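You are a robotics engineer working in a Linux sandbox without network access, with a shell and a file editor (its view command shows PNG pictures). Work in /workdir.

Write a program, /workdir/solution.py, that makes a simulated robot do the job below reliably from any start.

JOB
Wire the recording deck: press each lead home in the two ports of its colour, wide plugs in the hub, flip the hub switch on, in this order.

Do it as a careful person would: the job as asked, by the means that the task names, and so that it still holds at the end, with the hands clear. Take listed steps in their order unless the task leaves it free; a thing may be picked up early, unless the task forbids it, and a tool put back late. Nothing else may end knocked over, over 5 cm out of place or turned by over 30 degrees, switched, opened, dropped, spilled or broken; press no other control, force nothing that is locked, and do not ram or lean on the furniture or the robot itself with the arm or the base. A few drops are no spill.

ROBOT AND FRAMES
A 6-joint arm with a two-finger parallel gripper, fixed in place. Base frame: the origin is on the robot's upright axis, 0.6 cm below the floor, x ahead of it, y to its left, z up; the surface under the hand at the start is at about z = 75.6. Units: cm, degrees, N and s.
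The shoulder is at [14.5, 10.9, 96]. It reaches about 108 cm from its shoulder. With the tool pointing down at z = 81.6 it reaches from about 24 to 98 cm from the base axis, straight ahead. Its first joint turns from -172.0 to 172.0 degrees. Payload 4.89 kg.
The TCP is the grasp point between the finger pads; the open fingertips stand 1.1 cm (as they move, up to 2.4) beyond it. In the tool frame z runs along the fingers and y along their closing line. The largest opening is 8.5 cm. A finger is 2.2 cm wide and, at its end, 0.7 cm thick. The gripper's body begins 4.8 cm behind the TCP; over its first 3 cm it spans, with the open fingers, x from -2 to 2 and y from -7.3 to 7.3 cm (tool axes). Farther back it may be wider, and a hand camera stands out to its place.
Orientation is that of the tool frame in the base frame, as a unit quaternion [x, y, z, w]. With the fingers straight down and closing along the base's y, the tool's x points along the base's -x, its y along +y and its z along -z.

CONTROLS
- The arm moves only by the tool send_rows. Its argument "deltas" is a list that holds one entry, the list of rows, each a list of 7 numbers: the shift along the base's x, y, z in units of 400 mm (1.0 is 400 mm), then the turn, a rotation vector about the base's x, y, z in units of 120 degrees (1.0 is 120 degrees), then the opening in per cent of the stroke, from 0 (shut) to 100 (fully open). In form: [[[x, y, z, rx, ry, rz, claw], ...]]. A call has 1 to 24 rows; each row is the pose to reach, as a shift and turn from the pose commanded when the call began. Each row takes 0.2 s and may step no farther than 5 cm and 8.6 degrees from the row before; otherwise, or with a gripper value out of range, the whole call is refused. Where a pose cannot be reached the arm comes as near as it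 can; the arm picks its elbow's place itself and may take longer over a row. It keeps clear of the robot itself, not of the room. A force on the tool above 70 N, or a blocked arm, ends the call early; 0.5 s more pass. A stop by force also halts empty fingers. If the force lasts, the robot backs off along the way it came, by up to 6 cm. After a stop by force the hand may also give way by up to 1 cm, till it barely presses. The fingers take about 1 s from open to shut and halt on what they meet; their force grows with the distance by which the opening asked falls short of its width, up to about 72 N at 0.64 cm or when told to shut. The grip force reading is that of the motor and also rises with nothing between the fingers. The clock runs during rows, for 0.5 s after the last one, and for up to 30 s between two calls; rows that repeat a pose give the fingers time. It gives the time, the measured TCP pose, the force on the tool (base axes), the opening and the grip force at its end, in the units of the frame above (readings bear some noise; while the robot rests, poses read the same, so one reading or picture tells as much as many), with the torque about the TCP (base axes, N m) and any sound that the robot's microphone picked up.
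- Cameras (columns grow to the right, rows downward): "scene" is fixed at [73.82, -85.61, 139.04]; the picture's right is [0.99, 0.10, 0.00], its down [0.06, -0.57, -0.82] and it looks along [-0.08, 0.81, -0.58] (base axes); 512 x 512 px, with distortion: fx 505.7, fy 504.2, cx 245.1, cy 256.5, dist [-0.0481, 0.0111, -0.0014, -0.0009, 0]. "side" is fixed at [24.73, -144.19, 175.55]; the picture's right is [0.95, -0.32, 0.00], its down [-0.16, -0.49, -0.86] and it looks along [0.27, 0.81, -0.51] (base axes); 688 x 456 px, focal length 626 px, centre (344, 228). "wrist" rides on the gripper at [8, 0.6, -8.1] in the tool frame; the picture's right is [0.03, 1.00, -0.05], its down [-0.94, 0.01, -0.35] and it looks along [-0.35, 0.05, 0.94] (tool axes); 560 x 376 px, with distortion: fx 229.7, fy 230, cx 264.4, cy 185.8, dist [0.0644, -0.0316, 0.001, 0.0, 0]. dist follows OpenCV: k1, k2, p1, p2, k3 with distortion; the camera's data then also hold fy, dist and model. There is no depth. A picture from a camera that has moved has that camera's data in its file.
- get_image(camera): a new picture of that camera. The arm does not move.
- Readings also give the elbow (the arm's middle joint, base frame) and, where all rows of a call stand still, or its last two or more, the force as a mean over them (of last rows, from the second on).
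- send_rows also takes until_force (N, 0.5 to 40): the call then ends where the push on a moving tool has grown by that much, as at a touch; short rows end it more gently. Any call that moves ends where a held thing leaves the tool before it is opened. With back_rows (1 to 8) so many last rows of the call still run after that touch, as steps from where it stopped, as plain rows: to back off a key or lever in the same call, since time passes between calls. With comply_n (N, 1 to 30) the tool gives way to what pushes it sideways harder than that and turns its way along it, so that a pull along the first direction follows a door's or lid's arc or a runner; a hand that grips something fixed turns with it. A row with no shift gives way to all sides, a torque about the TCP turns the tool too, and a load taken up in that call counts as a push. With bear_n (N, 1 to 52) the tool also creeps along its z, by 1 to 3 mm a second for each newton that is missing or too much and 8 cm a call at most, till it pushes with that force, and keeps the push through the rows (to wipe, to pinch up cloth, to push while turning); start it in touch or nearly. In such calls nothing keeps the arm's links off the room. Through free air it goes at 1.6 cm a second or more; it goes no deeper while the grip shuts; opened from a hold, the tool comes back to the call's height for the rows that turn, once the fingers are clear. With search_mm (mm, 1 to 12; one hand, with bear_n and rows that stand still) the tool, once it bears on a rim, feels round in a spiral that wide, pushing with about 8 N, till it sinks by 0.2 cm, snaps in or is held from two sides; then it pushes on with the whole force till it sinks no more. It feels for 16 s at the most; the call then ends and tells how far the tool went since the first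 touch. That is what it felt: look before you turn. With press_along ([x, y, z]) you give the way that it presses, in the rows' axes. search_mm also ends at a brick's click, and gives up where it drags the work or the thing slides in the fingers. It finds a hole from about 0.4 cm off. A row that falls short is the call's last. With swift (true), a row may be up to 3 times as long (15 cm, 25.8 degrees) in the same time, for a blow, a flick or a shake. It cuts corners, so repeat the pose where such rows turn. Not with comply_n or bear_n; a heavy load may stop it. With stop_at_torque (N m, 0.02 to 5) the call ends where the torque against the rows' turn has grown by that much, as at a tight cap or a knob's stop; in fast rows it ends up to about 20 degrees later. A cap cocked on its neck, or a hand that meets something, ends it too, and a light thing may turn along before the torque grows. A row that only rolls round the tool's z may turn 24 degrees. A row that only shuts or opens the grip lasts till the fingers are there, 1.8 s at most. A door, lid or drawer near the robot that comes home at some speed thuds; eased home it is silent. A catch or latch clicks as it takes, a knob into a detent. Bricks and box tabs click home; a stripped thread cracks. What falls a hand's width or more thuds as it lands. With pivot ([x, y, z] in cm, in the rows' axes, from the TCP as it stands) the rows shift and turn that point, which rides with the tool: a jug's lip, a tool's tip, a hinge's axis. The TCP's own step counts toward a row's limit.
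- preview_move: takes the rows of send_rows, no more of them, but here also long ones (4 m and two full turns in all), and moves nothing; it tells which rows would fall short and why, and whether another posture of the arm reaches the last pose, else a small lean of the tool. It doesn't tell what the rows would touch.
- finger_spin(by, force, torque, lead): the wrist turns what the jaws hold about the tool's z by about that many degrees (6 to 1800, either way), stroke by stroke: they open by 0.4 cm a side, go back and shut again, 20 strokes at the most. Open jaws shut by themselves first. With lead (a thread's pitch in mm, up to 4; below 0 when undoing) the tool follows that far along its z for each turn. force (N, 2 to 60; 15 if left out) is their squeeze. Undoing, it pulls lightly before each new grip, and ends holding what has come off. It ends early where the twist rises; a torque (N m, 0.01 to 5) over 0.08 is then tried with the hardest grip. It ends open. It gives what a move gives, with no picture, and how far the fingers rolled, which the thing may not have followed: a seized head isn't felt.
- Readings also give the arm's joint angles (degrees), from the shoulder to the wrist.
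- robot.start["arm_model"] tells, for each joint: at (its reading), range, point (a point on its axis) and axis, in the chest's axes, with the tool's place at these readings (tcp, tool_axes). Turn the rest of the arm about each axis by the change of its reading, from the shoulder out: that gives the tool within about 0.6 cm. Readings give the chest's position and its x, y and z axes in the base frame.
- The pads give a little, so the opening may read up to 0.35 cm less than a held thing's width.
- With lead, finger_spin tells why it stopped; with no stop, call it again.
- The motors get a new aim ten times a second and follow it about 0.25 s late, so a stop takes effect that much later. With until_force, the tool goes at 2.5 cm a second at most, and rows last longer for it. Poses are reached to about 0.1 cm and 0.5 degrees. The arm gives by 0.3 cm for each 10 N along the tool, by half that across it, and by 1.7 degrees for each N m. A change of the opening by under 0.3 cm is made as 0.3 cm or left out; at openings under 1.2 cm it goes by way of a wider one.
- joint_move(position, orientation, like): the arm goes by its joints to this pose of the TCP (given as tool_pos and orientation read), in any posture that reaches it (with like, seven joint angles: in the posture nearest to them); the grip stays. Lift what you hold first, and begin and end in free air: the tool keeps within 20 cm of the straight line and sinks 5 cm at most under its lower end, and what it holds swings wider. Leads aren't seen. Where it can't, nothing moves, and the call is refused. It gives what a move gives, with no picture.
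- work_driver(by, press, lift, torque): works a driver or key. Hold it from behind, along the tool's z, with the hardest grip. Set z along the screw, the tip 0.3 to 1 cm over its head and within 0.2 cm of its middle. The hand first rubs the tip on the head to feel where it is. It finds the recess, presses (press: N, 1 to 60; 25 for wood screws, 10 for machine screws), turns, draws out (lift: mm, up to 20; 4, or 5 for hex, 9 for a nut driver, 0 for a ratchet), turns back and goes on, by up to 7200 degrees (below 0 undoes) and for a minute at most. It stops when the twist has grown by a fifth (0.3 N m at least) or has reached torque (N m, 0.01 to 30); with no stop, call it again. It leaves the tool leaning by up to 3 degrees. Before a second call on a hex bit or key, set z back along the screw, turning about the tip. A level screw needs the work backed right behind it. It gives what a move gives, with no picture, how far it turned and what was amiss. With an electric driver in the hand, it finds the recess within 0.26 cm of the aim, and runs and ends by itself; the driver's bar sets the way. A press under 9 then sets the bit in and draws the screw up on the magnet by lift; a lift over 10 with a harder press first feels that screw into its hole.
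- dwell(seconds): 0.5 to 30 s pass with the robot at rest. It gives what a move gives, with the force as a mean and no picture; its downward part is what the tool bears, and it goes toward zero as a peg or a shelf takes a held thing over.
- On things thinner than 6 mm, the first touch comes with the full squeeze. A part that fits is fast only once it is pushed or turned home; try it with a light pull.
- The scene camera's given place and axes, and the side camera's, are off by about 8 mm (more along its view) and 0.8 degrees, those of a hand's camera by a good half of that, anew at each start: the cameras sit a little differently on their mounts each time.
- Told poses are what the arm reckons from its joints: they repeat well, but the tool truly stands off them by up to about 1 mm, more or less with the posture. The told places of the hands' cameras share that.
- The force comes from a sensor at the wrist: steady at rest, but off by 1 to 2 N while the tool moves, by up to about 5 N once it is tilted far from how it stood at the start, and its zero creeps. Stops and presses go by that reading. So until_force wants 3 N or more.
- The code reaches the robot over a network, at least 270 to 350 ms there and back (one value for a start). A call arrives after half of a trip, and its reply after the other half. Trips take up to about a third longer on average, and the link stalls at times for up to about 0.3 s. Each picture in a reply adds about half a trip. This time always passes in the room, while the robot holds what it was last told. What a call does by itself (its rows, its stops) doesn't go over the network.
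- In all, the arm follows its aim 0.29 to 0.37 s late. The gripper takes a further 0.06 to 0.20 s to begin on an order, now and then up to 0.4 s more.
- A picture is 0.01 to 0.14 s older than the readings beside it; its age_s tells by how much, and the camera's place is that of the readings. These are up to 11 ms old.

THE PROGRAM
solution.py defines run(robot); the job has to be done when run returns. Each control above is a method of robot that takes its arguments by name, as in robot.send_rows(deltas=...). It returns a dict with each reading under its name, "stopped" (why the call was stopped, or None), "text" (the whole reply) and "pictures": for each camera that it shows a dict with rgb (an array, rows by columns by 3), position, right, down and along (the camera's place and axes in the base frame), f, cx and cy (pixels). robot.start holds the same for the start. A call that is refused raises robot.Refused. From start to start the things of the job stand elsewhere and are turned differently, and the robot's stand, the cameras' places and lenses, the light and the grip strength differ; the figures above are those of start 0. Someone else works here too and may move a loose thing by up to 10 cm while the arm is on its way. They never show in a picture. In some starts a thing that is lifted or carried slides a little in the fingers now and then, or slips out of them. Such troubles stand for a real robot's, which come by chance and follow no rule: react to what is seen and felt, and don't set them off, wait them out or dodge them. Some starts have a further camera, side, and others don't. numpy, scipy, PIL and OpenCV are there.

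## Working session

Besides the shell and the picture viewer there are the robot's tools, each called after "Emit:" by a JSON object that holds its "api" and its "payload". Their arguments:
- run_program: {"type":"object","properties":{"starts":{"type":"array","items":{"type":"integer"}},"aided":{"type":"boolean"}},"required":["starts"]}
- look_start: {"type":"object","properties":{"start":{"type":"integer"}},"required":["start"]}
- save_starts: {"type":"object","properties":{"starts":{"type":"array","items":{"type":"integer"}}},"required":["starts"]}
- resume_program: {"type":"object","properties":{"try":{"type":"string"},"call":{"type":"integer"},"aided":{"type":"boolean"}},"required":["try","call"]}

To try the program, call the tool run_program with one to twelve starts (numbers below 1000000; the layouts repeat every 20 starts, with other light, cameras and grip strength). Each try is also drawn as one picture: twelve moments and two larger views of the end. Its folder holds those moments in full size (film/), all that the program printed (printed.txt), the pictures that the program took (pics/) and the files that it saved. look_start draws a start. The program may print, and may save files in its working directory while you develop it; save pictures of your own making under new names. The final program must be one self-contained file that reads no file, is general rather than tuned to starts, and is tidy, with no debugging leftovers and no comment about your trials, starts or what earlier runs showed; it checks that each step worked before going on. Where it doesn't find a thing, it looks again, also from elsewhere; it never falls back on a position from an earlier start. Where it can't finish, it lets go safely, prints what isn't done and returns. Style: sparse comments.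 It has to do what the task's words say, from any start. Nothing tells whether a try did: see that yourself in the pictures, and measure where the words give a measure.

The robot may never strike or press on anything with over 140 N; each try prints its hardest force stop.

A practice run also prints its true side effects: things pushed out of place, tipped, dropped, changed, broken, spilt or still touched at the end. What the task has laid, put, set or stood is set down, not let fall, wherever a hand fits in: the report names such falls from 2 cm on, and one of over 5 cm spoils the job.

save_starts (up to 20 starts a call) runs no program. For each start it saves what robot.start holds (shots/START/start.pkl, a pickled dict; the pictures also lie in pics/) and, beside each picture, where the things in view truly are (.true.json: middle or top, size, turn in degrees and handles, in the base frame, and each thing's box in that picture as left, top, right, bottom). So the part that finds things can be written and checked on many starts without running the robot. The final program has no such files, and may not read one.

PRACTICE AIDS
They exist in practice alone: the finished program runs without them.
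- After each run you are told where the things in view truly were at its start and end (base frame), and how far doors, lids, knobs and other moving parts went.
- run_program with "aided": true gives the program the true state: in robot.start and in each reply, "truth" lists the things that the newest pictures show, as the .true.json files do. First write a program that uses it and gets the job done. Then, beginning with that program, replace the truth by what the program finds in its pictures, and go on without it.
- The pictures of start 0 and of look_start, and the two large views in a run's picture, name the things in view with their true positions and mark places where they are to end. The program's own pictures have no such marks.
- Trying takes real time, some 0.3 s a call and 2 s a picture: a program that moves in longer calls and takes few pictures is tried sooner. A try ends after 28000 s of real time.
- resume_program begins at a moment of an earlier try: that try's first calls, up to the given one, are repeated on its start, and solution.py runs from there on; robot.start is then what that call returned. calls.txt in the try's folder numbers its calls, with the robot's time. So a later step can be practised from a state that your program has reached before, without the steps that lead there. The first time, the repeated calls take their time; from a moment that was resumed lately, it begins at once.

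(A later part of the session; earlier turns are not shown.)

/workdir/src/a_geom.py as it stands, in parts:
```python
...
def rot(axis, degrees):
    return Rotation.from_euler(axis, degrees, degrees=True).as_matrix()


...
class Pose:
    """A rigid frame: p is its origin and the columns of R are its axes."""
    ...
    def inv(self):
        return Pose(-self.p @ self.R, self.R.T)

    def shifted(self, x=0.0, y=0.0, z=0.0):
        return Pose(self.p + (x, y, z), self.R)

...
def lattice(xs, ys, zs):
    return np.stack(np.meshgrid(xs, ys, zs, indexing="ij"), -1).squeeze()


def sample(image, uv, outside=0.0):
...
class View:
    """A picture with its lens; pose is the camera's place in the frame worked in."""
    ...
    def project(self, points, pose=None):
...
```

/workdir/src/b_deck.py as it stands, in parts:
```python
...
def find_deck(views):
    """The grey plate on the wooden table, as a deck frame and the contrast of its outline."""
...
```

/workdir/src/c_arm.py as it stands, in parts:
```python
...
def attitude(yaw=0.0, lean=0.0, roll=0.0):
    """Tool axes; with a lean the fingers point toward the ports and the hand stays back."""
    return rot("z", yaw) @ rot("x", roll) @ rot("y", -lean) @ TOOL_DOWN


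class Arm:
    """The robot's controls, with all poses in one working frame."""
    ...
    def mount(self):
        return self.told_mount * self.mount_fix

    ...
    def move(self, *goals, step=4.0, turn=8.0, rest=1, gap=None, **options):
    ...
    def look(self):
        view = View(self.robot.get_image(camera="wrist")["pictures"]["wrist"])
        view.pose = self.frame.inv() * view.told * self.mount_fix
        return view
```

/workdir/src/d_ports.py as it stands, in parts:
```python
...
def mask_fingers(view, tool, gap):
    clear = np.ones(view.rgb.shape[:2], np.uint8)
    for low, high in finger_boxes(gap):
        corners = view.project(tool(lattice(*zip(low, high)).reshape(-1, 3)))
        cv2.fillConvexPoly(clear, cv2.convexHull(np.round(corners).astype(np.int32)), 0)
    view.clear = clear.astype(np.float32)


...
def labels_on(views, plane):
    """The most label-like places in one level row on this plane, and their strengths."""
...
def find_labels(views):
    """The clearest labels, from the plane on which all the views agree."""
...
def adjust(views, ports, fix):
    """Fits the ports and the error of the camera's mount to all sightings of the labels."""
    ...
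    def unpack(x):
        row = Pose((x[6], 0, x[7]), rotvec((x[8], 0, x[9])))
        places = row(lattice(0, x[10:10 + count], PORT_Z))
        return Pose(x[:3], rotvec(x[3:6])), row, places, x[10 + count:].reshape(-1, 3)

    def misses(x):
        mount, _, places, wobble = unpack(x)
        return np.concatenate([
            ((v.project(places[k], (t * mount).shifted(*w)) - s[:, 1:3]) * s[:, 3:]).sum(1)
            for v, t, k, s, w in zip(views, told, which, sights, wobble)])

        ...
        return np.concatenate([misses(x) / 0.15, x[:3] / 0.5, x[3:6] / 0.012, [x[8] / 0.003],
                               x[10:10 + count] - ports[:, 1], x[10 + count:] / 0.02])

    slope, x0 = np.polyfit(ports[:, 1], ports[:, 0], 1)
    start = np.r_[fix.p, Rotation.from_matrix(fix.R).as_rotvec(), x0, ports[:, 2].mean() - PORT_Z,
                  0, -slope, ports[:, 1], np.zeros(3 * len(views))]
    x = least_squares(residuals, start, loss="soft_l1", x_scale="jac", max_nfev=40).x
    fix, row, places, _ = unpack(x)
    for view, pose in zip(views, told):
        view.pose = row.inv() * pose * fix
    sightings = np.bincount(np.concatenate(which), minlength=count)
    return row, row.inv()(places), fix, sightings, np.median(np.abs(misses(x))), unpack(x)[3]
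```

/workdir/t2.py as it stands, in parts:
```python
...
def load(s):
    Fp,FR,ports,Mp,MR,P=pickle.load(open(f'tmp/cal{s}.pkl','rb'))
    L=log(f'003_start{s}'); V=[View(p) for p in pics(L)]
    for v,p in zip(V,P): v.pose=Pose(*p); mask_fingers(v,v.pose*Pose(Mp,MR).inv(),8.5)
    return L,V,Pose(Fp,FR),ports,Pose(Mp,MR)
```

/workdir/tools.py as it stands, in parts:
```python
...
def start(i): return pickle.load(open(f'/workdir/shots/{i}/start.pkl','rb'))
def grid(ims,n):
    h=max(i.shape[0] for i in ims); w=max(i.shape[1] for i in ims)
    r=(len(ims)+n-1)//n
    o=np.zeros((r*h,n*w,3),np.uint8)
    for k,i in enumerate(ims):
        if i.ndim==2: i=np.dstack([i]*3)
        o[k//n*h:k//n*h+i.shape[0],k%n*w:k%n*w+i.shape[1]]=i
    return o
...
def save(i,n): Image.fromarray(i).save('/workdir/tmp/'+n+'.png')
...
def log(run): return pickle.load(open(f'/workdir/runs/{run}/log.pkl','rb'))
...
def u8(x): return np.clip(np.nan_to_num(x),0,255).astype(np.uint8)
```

View /workdir/tmp/a.png

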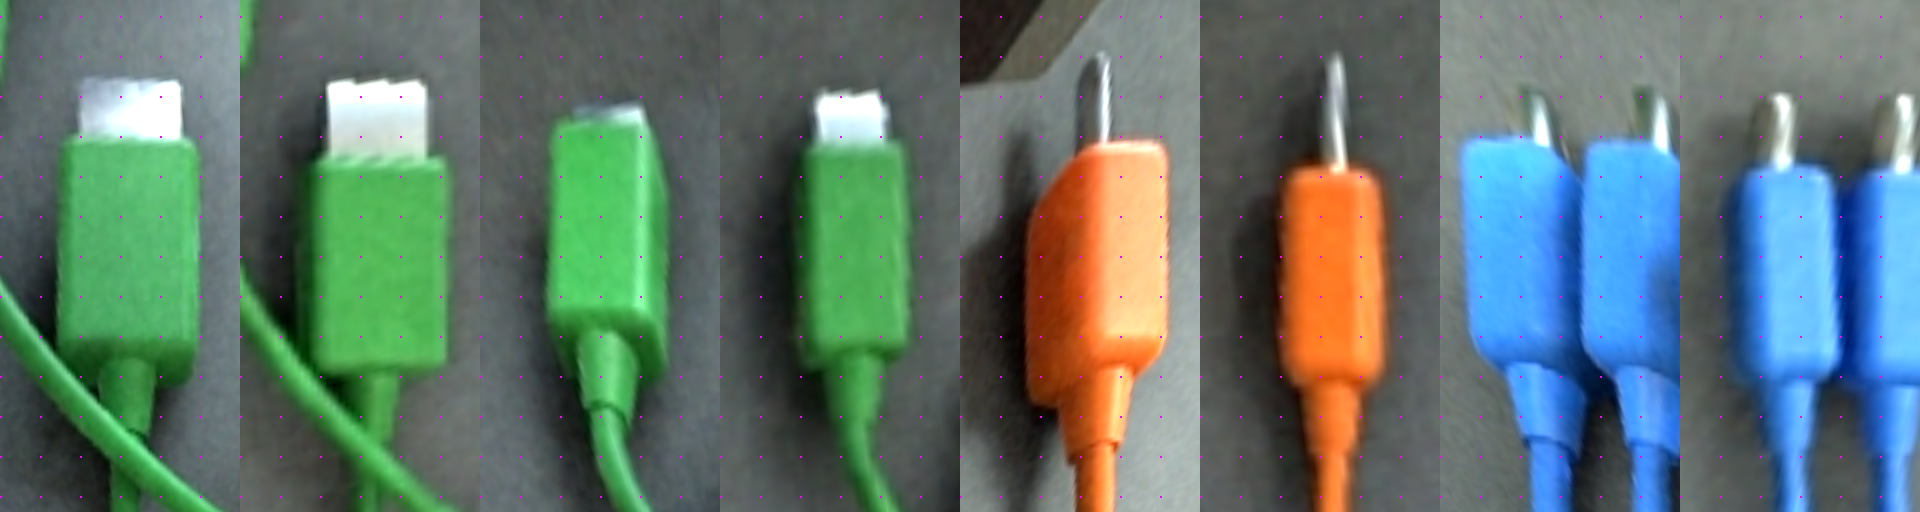

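View /workdir/tmp/b.png

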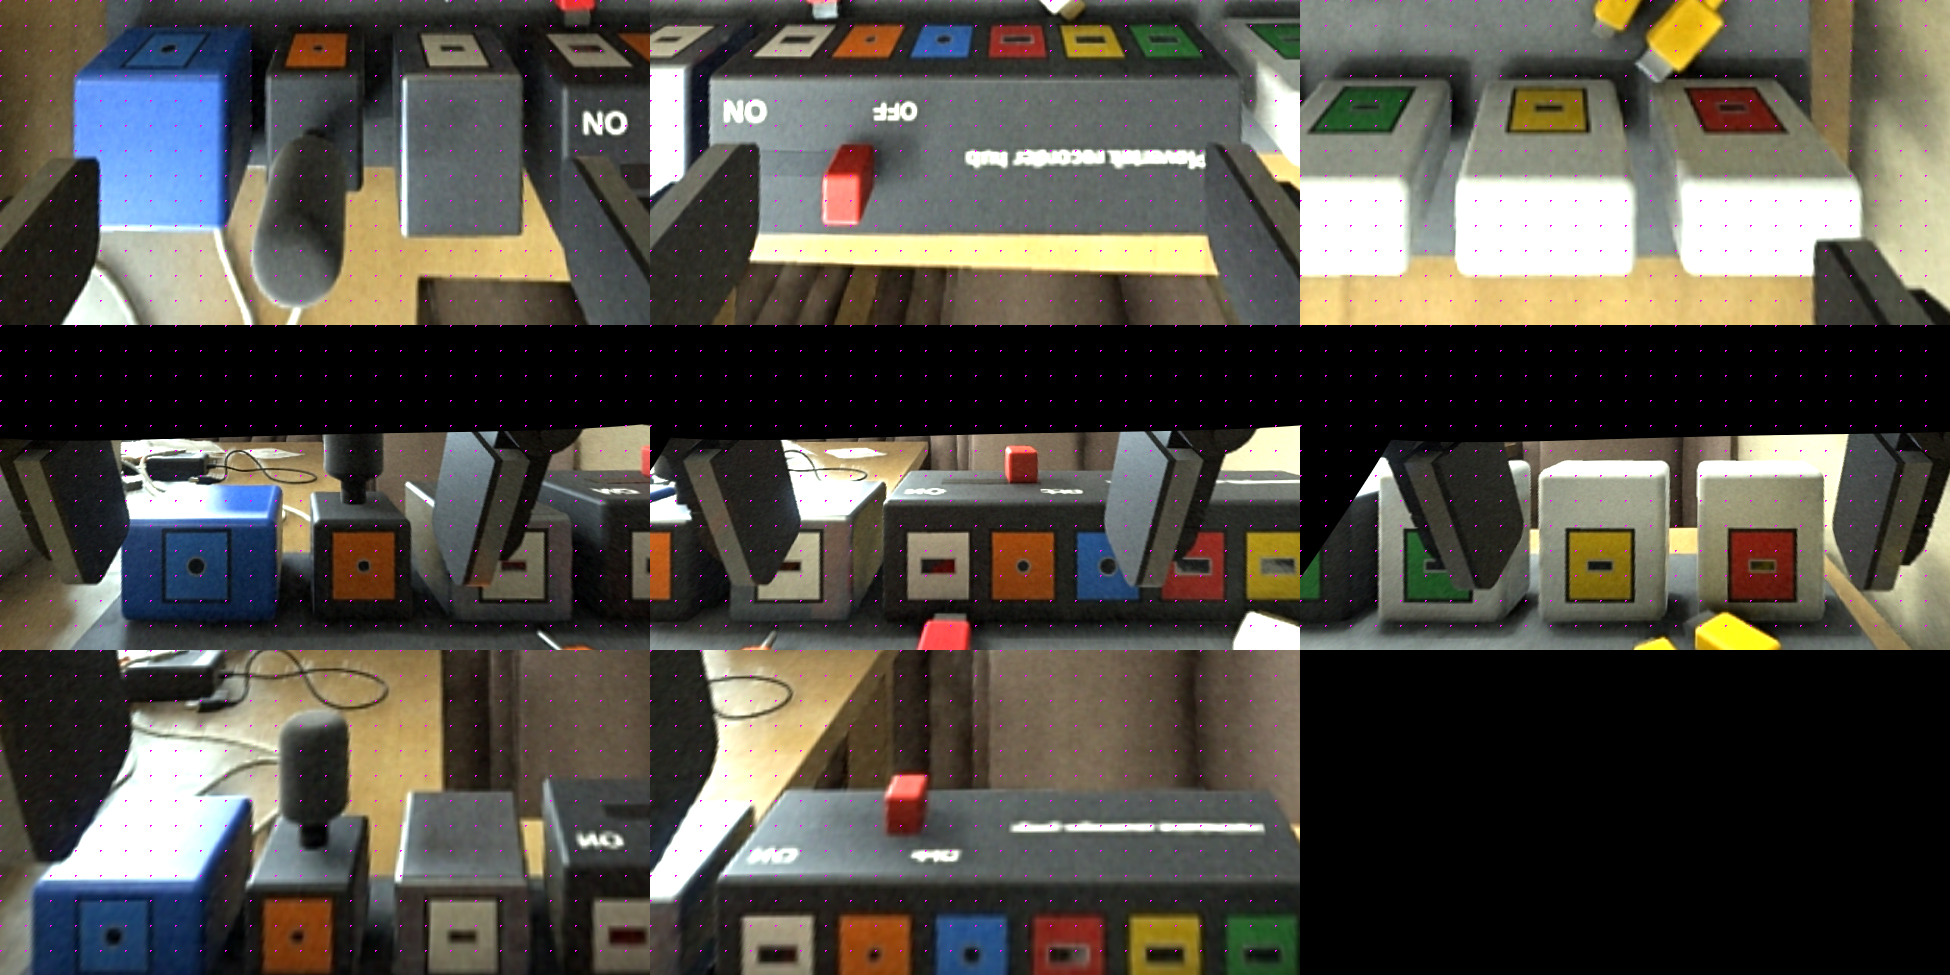

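```bash
cd /workdir && cat > t4.py <<'E'
from t2 import *
for s in (0,3,9,11,12):
    L,V,F,ports,M=load(s)
    sc=[]
    for y in np.arange(33,48,.25):
        G=lattice(np.arange(-15,25,.3),y,np.arange(3,22,.3))
        I=[]
        for v in (V[2],V[14],V[15],V[1]):
            uv=v.project(G); g=sample(v.rgb,uv).mean(-1); g=g-cv2.GaussianBlur(g,(0,0),4); ok=cv2.erode(sample(v.clear,uv),np.ones((17,17)))>.99
            I.append(g*ok)
        I=np.array(I); sc.append(((I.sum(0)**2).sum()/(I**2).sum(),y))
    print(s,max(sc))
    if s in(0,12):
      aim=np.array(L[0][2]['tool_pos']); R=Rotation.from_quat(L[0][2]['orientation'])
      for n,k,r in L[1:40]:
        if n=='send_rows':
            d=np.array(k['deltas'][0][-1]); aim=aim+d[:3]*40; R=Rotation.from_rotvec(d[3:6]*120,degrees=True)*R
        if n!='get_image': print('  ',n[0],(d[:3]*40@F.R).round(0),(np.array(r['tool_pos'])-aim)@F.R,(Rotation.from_quat(r['orientation'])*R.inv()).as_rotvec(degrees=True)@F.R)
E
python3 t4.py
```

```text
0 (np.float32(1.2591513), np.float64(34.25))
   s [ 10.  -3. -19.] [-0.01  0.05 -0.03] [-0.09  0.17 -0.09]
   s [-0. 16. -0.] [-0.02  0.01  0.02] [-0.2   0.16 -0.11]
   s [-0. 16. -0.] [0.02 0.1  0.04] [-0.2   0.16 -0.11]
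   s [ 8.  4. -8.] [ 0.02  0.03 -0.  ] [ 0.13 -0.04 -0.  ]
   s [ 0. -6.  0.] [-0.03  0.03  0.01] [ 0.2  -0.04  0.14]
   s [  0. -14.   0.] [ 0.04 -0.    0.  ] [0.   0.11 0.09]
   s [0. 0. 0.] [0.04 0.01 0.03] [-0.28  0.01  0.18]
   s [  0. -14.   0.] [-0.02  0.   -0.03] [ 0.07 -0.21 -0.02]
   s [ 0. -8.  0.] [0.03 0.04 0.03] [ 0.12 -0.28 -0.11]
   s [ 2. -3.  0.] [-0.08  0.07  0.02] [ 0.12 -0.23 -0.17]
   s [-0. 13. -0.] [-0.03  0.05 -0.  ] [ 0.12 -0.23 -0.17]
   s [-0. 12. -0.] [ 0.02  0.07 -0.01] [ 0.13 -0.23 -0.29]
   s [-0. 12. -0.] [-0.03  0.04 -0.01] [ 0.13 -0.23 -0.29]
   s [-0.  9. -0.] [ 0.03  0.03 -0.  ] [ 0.08  0.11 -0.18]
   d [-0.  9. -0.] [ 0.05  0.05 -0.02] [ 0.06  0.22 -0.18]
   s [ 3. -1.  6.] [ 0.02  0.   -0.02] [ 0.14 -0.21 -0.11]
   s [  0. -20.   0.] [0.03 0.06 0.01] [ 0.14 -0.21 -0.11]
   s [  0. -20.   0.] [ 0.02  0.02 -0.02] [ 0.13 -0.1  -0.11]
   s [-19.  38.  -9.] [ 0.04  0.06 -0.03] [ 0.14 -0.21 -0.11]
   s [-0.  0. -0.] [ 0.04  0.06 -0.03] [ 0.14 -0.21 -0.11]
3 (np.float32(1.5695034), np.float64(33.0))
9 (np.float32(1.2705004), np.float64(33.0))
11 (np.float32(1.4190687), np.float64(33.5))
12 (np.float32(1.5308099), np.float64(33.25))
   s [ 19. -42. -15.] [ 0.05 -0.05  0.  ] [-0.12 -0.05  0.04]
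   s [-0. 16. -0.] [-0.01 -0.02 -0.05] [-0.07  0.05  0.05]
   s [-0. 16. -0.] [0.03 0.03 0.01] [-0.07  0.05  0.05]
   s [ 8.  4. -8.] [-0.02 -0.02  0.  ] [ 0.12 -0.01  0.04]
   s [ 0. -6.  0.] [ 0.03  0.01 -0.03] [-0.02  0.12  0.12]
   s [  0. -14.   0.] [ 0.01 -0.04 -0.01] [-0.06 -0.2  -0.01]
   s [0. 0. 0.] [-0.04 -0.05  0.04] [-0.2  -0.2  -0.02]
   s [  0. -14.   0.] [-0.02 -0.03 -0.01] [-0.06 -0.22  0.14]
   s [ 0. -8.  0.] [-0.04 -0.    0.  ] [-0.2   0.11  0.2 ]
   s [ 2. -3.  0.] [-0.    0.01 -0.  ] [-0.06 -0.08  0.09]
   s [-0. 13. -0.] [-0.02 -0.01 -0.02] [-0.06 -0.08  0.09]
   s [-0. 12. -0.] [-0.02  0.05 -0.01] [-0.06 -0.08  0.09]
   s [-0. 12. -0.] [-0.02 -0.03  0.  ] [-0.06 -0.08  0.09]
   s [-0.  9. -0.] [-0.02 -0.03 -0.02] [-0.06 -0.08  0.09]
   d [-0.  9. -0.] [-0.02 -0.03 -0.01] [-0.06 -0.08  0.09]
   s [ 3. -1.  6.] [-0.02 -0.04 -0.04] [ 0.16 -0.2   0.18]
   s [  0. -20.   0.] [-0.03 -0.02  0.  ] [-0.05 -0.1   0.18]
   s [  0. -20.   0.] [-0.01 -0.08  0.02] [-0.05 -0.1   0.18]
   s [-19.  38.  -9.] [ 0.03  0.01 -0.07] [-0.05 -0.1   0.18]
   s [-0.  0. -0.] [ 0.04 -0.01 -0.06] [-0.05 -0.1   0.18]
```

```bash
cd /workdir && cat > t4.py <<'E'
from t2 import *
ims=[]
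for s in (0,3,9,11,12):
    L,V,F,ports,M=load(s)
    fix=(F.inv()*V[0].told).inv()*V[0].pose
    v0=View(L[0][2]['pictures']['wrist']); v0.pose=F.inv()*v0.told*fix; mask_fingers(v0,v0.pose*M.inv(),8.5)
    sc=[]
    for y in np.arange(29,48,.25):
        G=lattice(np.arange(-15,25,.2),y,np.arange(3,22,.2))
        I=[]
        for v in (V[2],V[14],V[15],V[1],v0):
            uv=v.project(G); g=sample(v.rgb,uv).mean(-1); g=g-cv2.GaussianBlur(g,(0,0),3); ok=cv2.erode(sample(v.clear,uv),np.ones((21,21)))>.99
            I.append(g*ok)
        I=np.array(I); sc.append(((I.sum(0)**2).sum()/(I**2).sum(),y))
    print(s,max(sc)); y=max(sc)[1]
    G=lattice(np.arange(-35,25,.15),y,np.arange(25,-6,-.15)).transpose(1,0,2)
    vs=View(L[0][2]['pictures']['scene']); vs.pose=F.inv()*vs.told
    for v in (V[2],V[14],v0,vs):
        im=u8(sample(v.rgb,v.project(G))*1.3); im[167,::3]=(255,0,255); im[::3,233]=(255,0,255); ims.append(im)
save(grid(ims,4),'a')
E
python3 t4.py
```

```text
0 (np.float32(1.284834), np.float64(34.25))
3 (np.float32(1.4283261), np.float64(35.25))
9 (np.float32(1.3266449), np.float64(32.5))
11 (np.float32(1.2163577), np.float64(33.5))
12 (np.float32(1.3235073), np.float64(33.5))
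```

View /workdir/tmp/a.png

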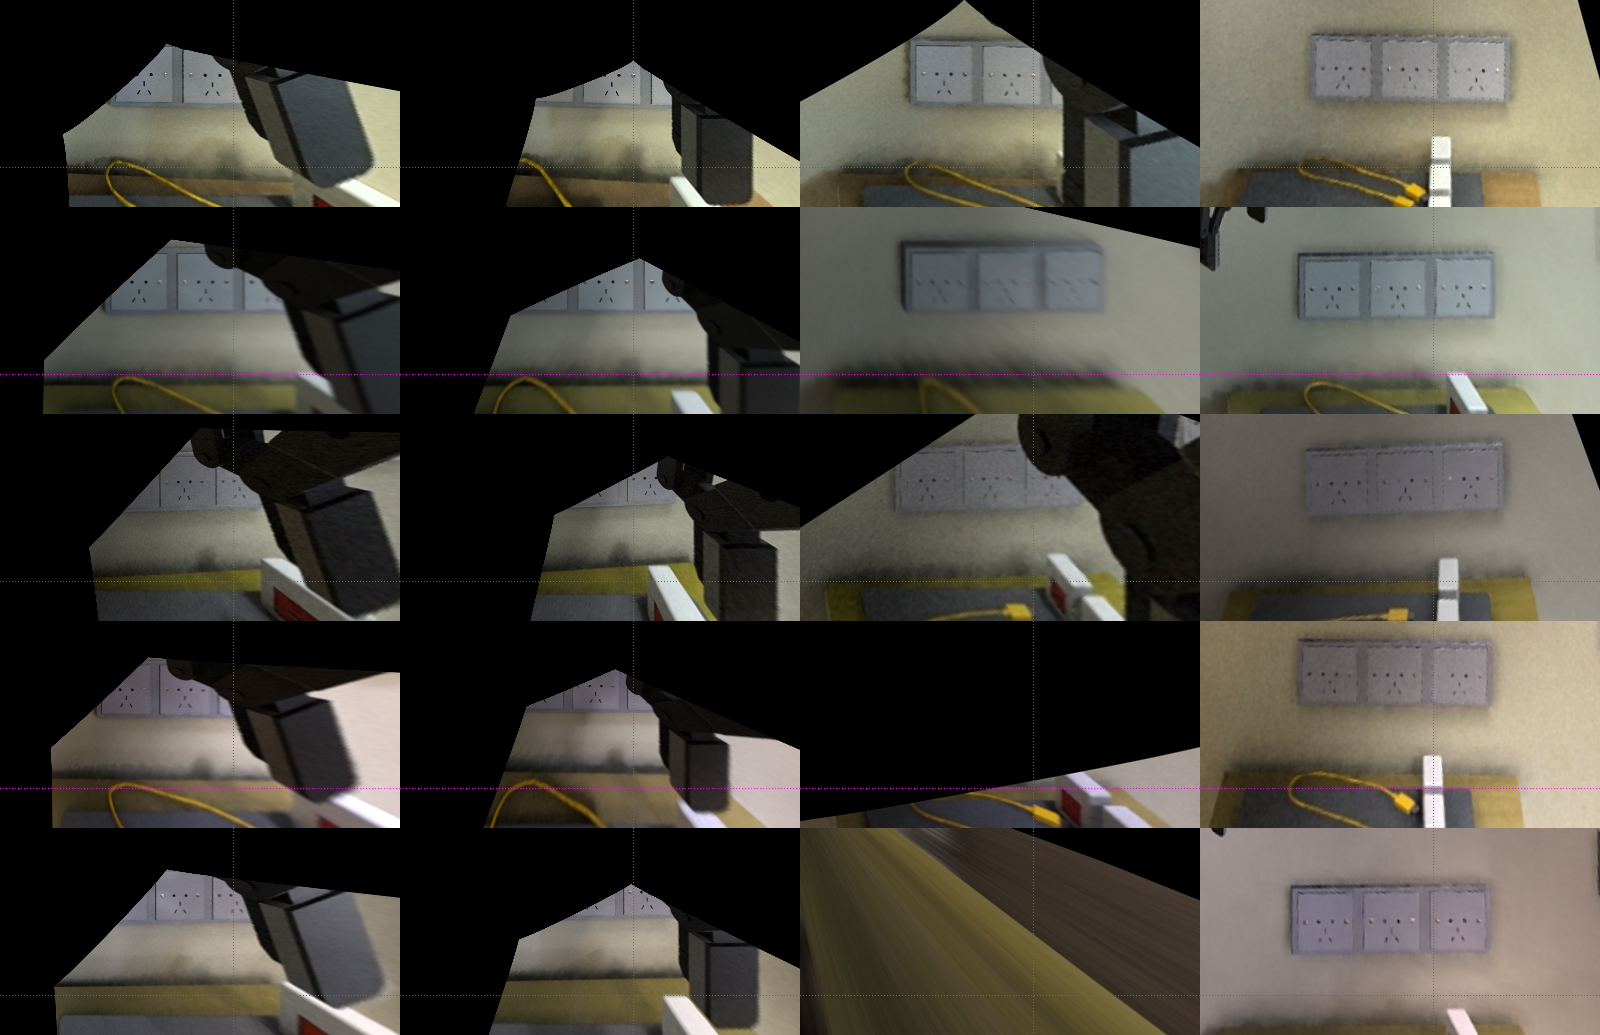

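```bash
cd /workdir && cat > t4.py <<'E'
from t2 import *
for s in (0,3,9,11,12):
    L,V,F,ports,M=load(s)
    sc=[]
    for y in np.arange(31,44,.1):
      for sl in np.arange(-4,4.1,1):
        G=Pose((0,y,0),rot('z',sl))(lattice(np.arange(-22,2,.15),0,np.arange(6,20,.15)))
        I=[];O=1
        for v in (V[2],V[14]):
            uv=v.project(G); g=np.log(sample(v.rgb,uv).mean(-1)+5); g=cv2.GaussianBlur(g,(0,0),.8)-cv2.GaussianBlur(g,(0,0),2.5); O=O*(cv2.erode(sample(v.clear,uv),np.ones((21,21)))>.99)
            I.append(g)
        a,b=I[0]*O,I[1]*O; sc.append((float((a*b).sum()/np.sqrt((a*a).sum()*(b*b).sum()+1e-9)),round(y,1),sl))
    print(s,max(sc))
ims=[]
for s in (0,3,9,11,12):
    L,V,F,ports,M=load(s)
    G=lattice(np.arange(-25,8,.05),np.arange(26,42,.05),-.8); v=V[14]
    im=u8(sample(v.rgb,v.project(G))*1.6); im[::20,::20]=im[1::20,::20]=im[::20,1::20]=(255,0,255); im[::2,80]=(0,255,255); im[::2,180]=(0,255,255); ims.append(im)
save(grid(ims,5),'a')
E
python3 t4.py
```

```text
0 (0.8508947033232386, np.float64(33.9), np.float64(-3.0))
3 (0.8861306984029013, np.float64(35.2), np.float64(-1.0))
9 (0.996544893680848, np.float64(42.4), np.float64(3.0))
11 (0.8141158230808894, np.float64(35.8), np.float64(0.0))
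12 (0.9827806338995971, np.float64(43.3), np.float64(4.0))
```

View /workdir/tmp/a.png

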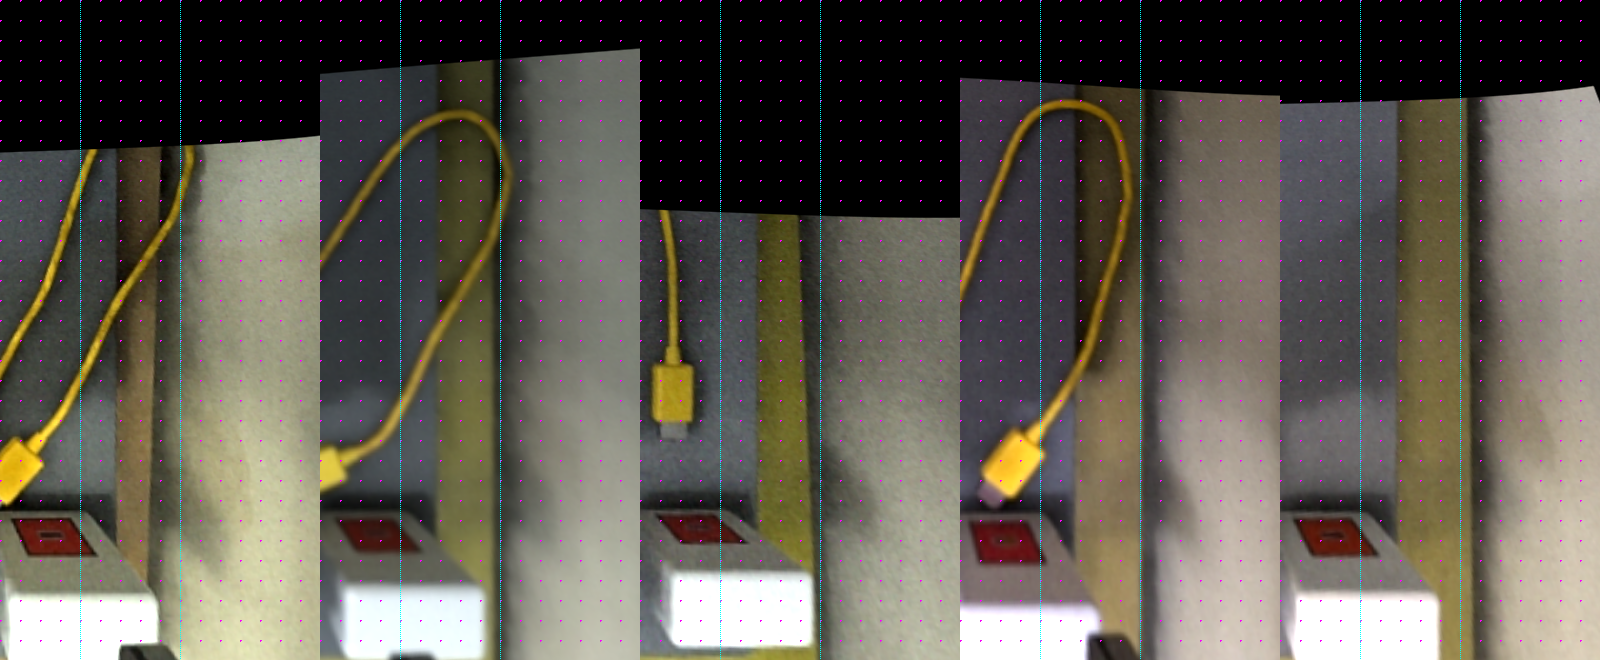

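```bash
cd /workdir && python3 - <<'E'
s=open('src/c_arm.py').read()
s=s.replace("""        view.pose = self.frame.inv() * view.told * self.mount_fix
        return view
""","""        view.gap = self.reply["opening"]
        return self.place(view)

    def place(self, view):
        view.pose = self.frame.inv() * view.told * self.mount_fix
        mask_fingers(view, view.pose * self.mount.inv(), view.gap)
        return view
""")
open('src/c_arm.py','w').write(s)
s=open('src/d_ports.py').read()
s=s.replace("""    for view, pose in zip(views, told):
        view.pose = row.inv() * pose * fix
""","""    row = row * Pose((0, 0, 0))
""").replace("    row = row * Pose((0, 0, 0))\n","").replace(", np.median(np.abs(misses(x))), unpack(x)[3]","")
s+='''

def survey(arm):
    """Sets the arm's frame on the deck, calibrates its camera and returns the ports and views."""
    def tour(stations):
        for x, y, z, *angles in stations:
            arm.move(Pose((x, y, z), attitude(*angles)), rest=2)
            views.append(arm.look())

    def refine(ports):
        row, ports, arm.mount_fix, sightings = adjust(views, ports, arm.mount_fix)
        arm.frame = arm.frame * row
        for view in views:
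            arm.place(view)
        return ports, sightings

    views = []
    tour([(-16, y, 17, 0, 20) for y in (-16, 0, 16)])
    ports, _ = refine(find_labels(views))
    tour([(-7, 20, 8, 0, 12), (-7, 20, 7, 25, 28), (-8, 12, 9, -25, 25, 15), (-7, 8, 7, 0, 12),
          (-7, 0, 7, 35, 25), (-8, -2, 9, -35, 25, -20), (-7, -8, 7, 0, 12), (-8, -14, 9, 30, 25, 20),
          (-8, -24, 8, -25, 25), (-7, -24, 8, 0, 12)])
    for _ in range(2):
        ports, _ = refine(ports)
    ports, sightings = refine(labels_on(views[3:], Pose())[0])
    ports, sightings = refine(ports)
    return ports, views, sightings
'''
open('src/d_ports.py','w').write(s)
E
cat > src/dev.py <<'E'


import pickle as _pk
np.set_printoptions(precision=2, suppress=True, linewidth=200)
_notes = open('notes.txt', 'w')
def note(*a):
    print(*a, file=_notes, flush=True)
class Logger:
    def __init__(s, robot):
        s._r = robot; s.start = robot.start; s.Refused = robot.Refused; s.log = [('start', {}, robot.start)]
    def __getattr__(s, name):
        def call(**kw):
            r = getattr(s._r, name)(**kw)
            s.log.append((name, kw, r))
            return r
        return call
    def dump(s):
        _pk.dump(s.log, open('log.pkl', 'wb'))
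def extra(r):
    return [l for l in r['text'].split('\n') if not l.startswith(('chest', 'elbow', 'joint', 'time', 'tool_pos', 'orient', 'force', 'mean f', 'wrist_t', 'opening', 'gripper_f'))]
E
cat > src/x1.py <<'E'
def run(robot):
    robot=Logger(robot)
    try: go(robot)
    finally: robot.dump()
def go(robot):
    a=Arm(robot)
    a.frame,c=find_deck([View(robot.start['pictures'][c]) for c in ('scene','wrist')])
    ports,views,n=survey(a)
    sh=Pose((0,ports[3:9,1].mean(),0)); a.frame=a.frame*sh; ports=sh.inv()(ports)
    note(a.frame.p,a.mount.p,ports[:,1],n)
    _pk.dump((a.frame.p,a.frame.R,a.mount_fix.p,a.mount_fix.R),open('cal.pkl','wb'))
    def truth(n):
        T={t['name']:t for t in robot.get_image(camera='wrist')['truth']}
        if n not in T: T={t['name']:t for t in robot.get_image(camera='scene')['truth']}
        t=T[n]; P=a.frame.inv()*Pose(t['centre'],rot('z',t['yaw']+90))*Pose((2.1-t['size'][2]/2,0,0))
        note('  truth',P.p,round(P.yaw),t['tilt'],'in hand',(a.pose*G.inv()).inv()(P.p))
        return P
    G=Pose((-.1,0,-.2),attitude(0,10))*Pose((0,0,-2.4))
    def st(tag):
        r=a.reply; P=a.pose*G.inv()
        note(len(robot.log)-1,tag,P.p-port,Rotation.from_matrix(P.R).as_rotvec(degrees=True).round(1),(np.array(r.get('mean force',r['force']))@a.frame.R).round(1),(np.array(r['wrist_torque'])@a.frame.R),r['opening'],r['gripper_force'],[e[:45] for e in extra(r)])
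    first=robot.start['tool_pos'][0]>58
    for name,k,tip in ((('narrow red plug',11,.8),) if first else (('wide yellow plug',7,1.0),('narrow yellow plug',10,.8),('round orange plug',1,1.5))):
        port=ports[k]
        a.move(Pose((-8,port[1]*.7,12),attitude(0,10)),gap=2.4)
        P=truth(name); P.p[2]=.45
        a.move((P*G).shifted(z=5),(P*G).shifted(z=1.5))
        a.move(P*G,step=.3,until_force=4); st('down')
        a.move(gap=0,rest=3); st('shut'); truth(name)
        a.move((P*G).shifted(x=-2,z=4),Pose(port+(-7,-3*first,2))*G,Pose(port+(-7,-3*first,0))*G,step=2); st('carried'); truth(name)
        if first:
            a.move(Pose(port+(-7,2.5,0))*G,step=.2,until_force=3); st('wall'); robot.get_image(camera='side')
            a.move(Pose(port+(-7,-1,0))*G)
            trials=[(0,0,r) for r in (14,10,7,4)]
        else: trials=[(.3,0,0),(.2,0,0),(-.2,0,0),(0,.3,0),(0,-.3,0),(0,.2,0),(0,-.2,0),(.1,0,0),(0,.1,0),(0,-.1,0),(0,0,0)]
        for dy,dz,r in trials:
            at=lambda x:Pose(port+(x-1.3,dy,dz),rot('x',r))*G
            a.move(Pose((-tip-1.9,*(a.pose*G.inv()).p[1:]),(a.pose*G.inv()).R)*G,at(-tip-.5),step=.5)
            a.move(at(0.3),step=.15,until_force=5); st(f'try {dy} {dz} {r}')
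        truth(name)
        for i in range(9):
            a.move((a.frame.inv()*a.aim).shifted(x=.15),rest=2); st('push')
            if (np.array(a.reply['force'])@a.frame.R)[0]<-42: break
        truth(name)
        a.move(at(0)); st('relax')
        a.move(gap=2.4,rest=3); st('open')
        a.move(at(-.5).shifted(z=6)); truth(name)
E
cat src/a_geom.py src/b_deck.py src/c_arm.py src/d_ports.py src/dev.py src/x1.py > solution.py
```

```text
(no output)
```

Emit:
{"api": "run_program", "payload": {"starts": [0,9], "aided": true}}

```text
start 0: the program ran to its end; ended at 113 s after 60 calls; force stops 0; side effects: none; picture: runs/004_start0/film.png
truly, at the start (base frame, cm): red lead middle [72.9, -19.7, 77.0]; wide red plug middle [82.7, -25.2, 77.2], turned -99.0 degrees; narrow red plug middle [78.8, -27.9, 77.2], turned -125.0 degrees; yellow lead middle [81.9, 14.6, 77.0]; wide yellow plug middle [90.8, 8.2, 77.2], turned -145.0 degrees; narrow yellow plug middle [88.7, 6.3, 77.2], turned -133.0 degrees; green lead middle [64.1, -41.5, 77.1]; wide green plug middle [71.7, -41.0, 77.2], turned -112.0 degrees; narrow green plug middle [75.8, -40.3, 77.3], turned -117.0 degrees; white lead middle [75.3, -12.3, 77.1]; wide white plug middle [85.7, -14.2, 77.2], turned -57.0 degrees; narrow white plug middle [85.0, -9.7, 77.2], turned -80.0 degrees; orange lead middle [69.0, -27.1, 77.1]; round orange plug middle [80.0, -30.7, 77.3], turned -110.0 degrees; round orange plug middle [77.8, -33.3, 77.3], turned -108.0 degrees; blue lead middle [73.6, -2.6, 77.0]
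truly, at the end (base frame, cm): red lead middle [79.3, 2.2, 77.5]; wide red plug middle [77.1, -12.1, 77.2], turned -156.0 degrees; narrow red plug middle [91.3, 11.3, 77.4], turned -61.0 degrees; yellow lead middle [82.0, 14.6, 77.0]; wide yellow plug middle [90.9, 8.1, 77.2], turned -144.0 degrees; narrow yellow plug middle [88.9, 6.3, 77.2], turned -133.0 degrees; green lead middle [64.1, -41.5, 77.1]; wide green plug middle [71.7, -41.0, 77.2], turned -113.0 degrees; narrow green plug middle [75.8, -40.2, 77.3], turned -116.0 degrees; white lead middle [78.3, -4.8, 77.2]; wide white plug middle [85.1, -13.8, 77.2], turned -110.0 degrees; narrow white plug middle [87.0, -9.0, 77.3], turned -120.0 degrees; orange lead middle [69.0, -27.1, 77.1]; round orange plug middle [80.1, -30.6, 77.3], turned -109.0 degrees; round orange plug middle [77.9, -33.3, 77.3], turned -110.0 degrees; blue lead middle [77.5, 4.7, 77.0]

start 9: the program ran to its end; ended at 304 s after 161 calls; force stops 0; side effects: none; picture: runs/004_start9/film.png
truly, at the start (base frame, cm): red lead middle [71.4, -5.0, 75.8]; wide red plug middle [82.4, -4.6, 76.0], turned -79.0 degrees; narrow red plug middle [81.7, -7.7, 76.0], turned -96.0 degrees; yellow lead middle [74.3, 22.5, 75.8]; wide yellow plug middle [84.1, 25.0, 76.0], turned -100.0 degrees; narrow yellow plug middle [85.8, 18.2, 76.0], turned -103.0 degrees; green lead middle [62.6, -27.9, 75.8]; wide green plug middle [70.5, -26.2, 76.0], turned -108.0 degrees; narrow green plug middle [74.8, -26.4, 76.0], turned -61.0 degrees; white lead middle [70.5, 3.7, 75.8]; wide white plug middle [80.8, 5.3, 76.0], turned -100.0 degrees; narrow white plug middle [81.5, 0.8, 76.0], turned -116.0 degrees; orange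 lead middle [65.7, -15.5, 75.8]; round orange plug middle [77.5, -10.4, 76.1], turned -78.0 degrees; round orange plug middle [75.4, -20.3, 76.1], turned -80.0 degrees; blue lead middle [72.6, 11.4, 75.8]
truly, at the end (base frame, cm): red lead middle [71.6, -5.0, 75.8]; wide red plug middle [82.6, -4.6, 76.0], turned -81.0 degrees; narrow red plug middle [81.9, -7.7, 76.0], turned -96.0 degrees; yellow lead middle [77.1, 11.1, 76.3]; wide yellow plug middle [85.0, 2.6, 77.9], turned -101.0 degrees; narrow yellow plug middle [86.6, 18.6, 76.0], turned -61.0 degrees; green lead middle [62.6, -27.8, 75.8]; wide green plug middle [70.7, -26.1, 76.0], turned -105.0 degrees; narrow green plug middle [74.8, -26.3, 76.0], turned -63.0 degrees; white lead middle [70.9, 2.0, 75.8]; wide white plug middle [81.4, 5.1, 76.0], turned -84.0 degrees; narrow white plug middle [81.7, 0.9, 76.0], turned -109.0 degrees; orange lead middle [68.8, -18.3, 76.2]; round orange plug middle [77.9, -10.3, 76.1], turned -68.0 degrees; round orange plug middle [80.7, -22.8, 77.9], turned -99.0 degrees; blue lead middle [73.4, 8.2, 75.8]
```

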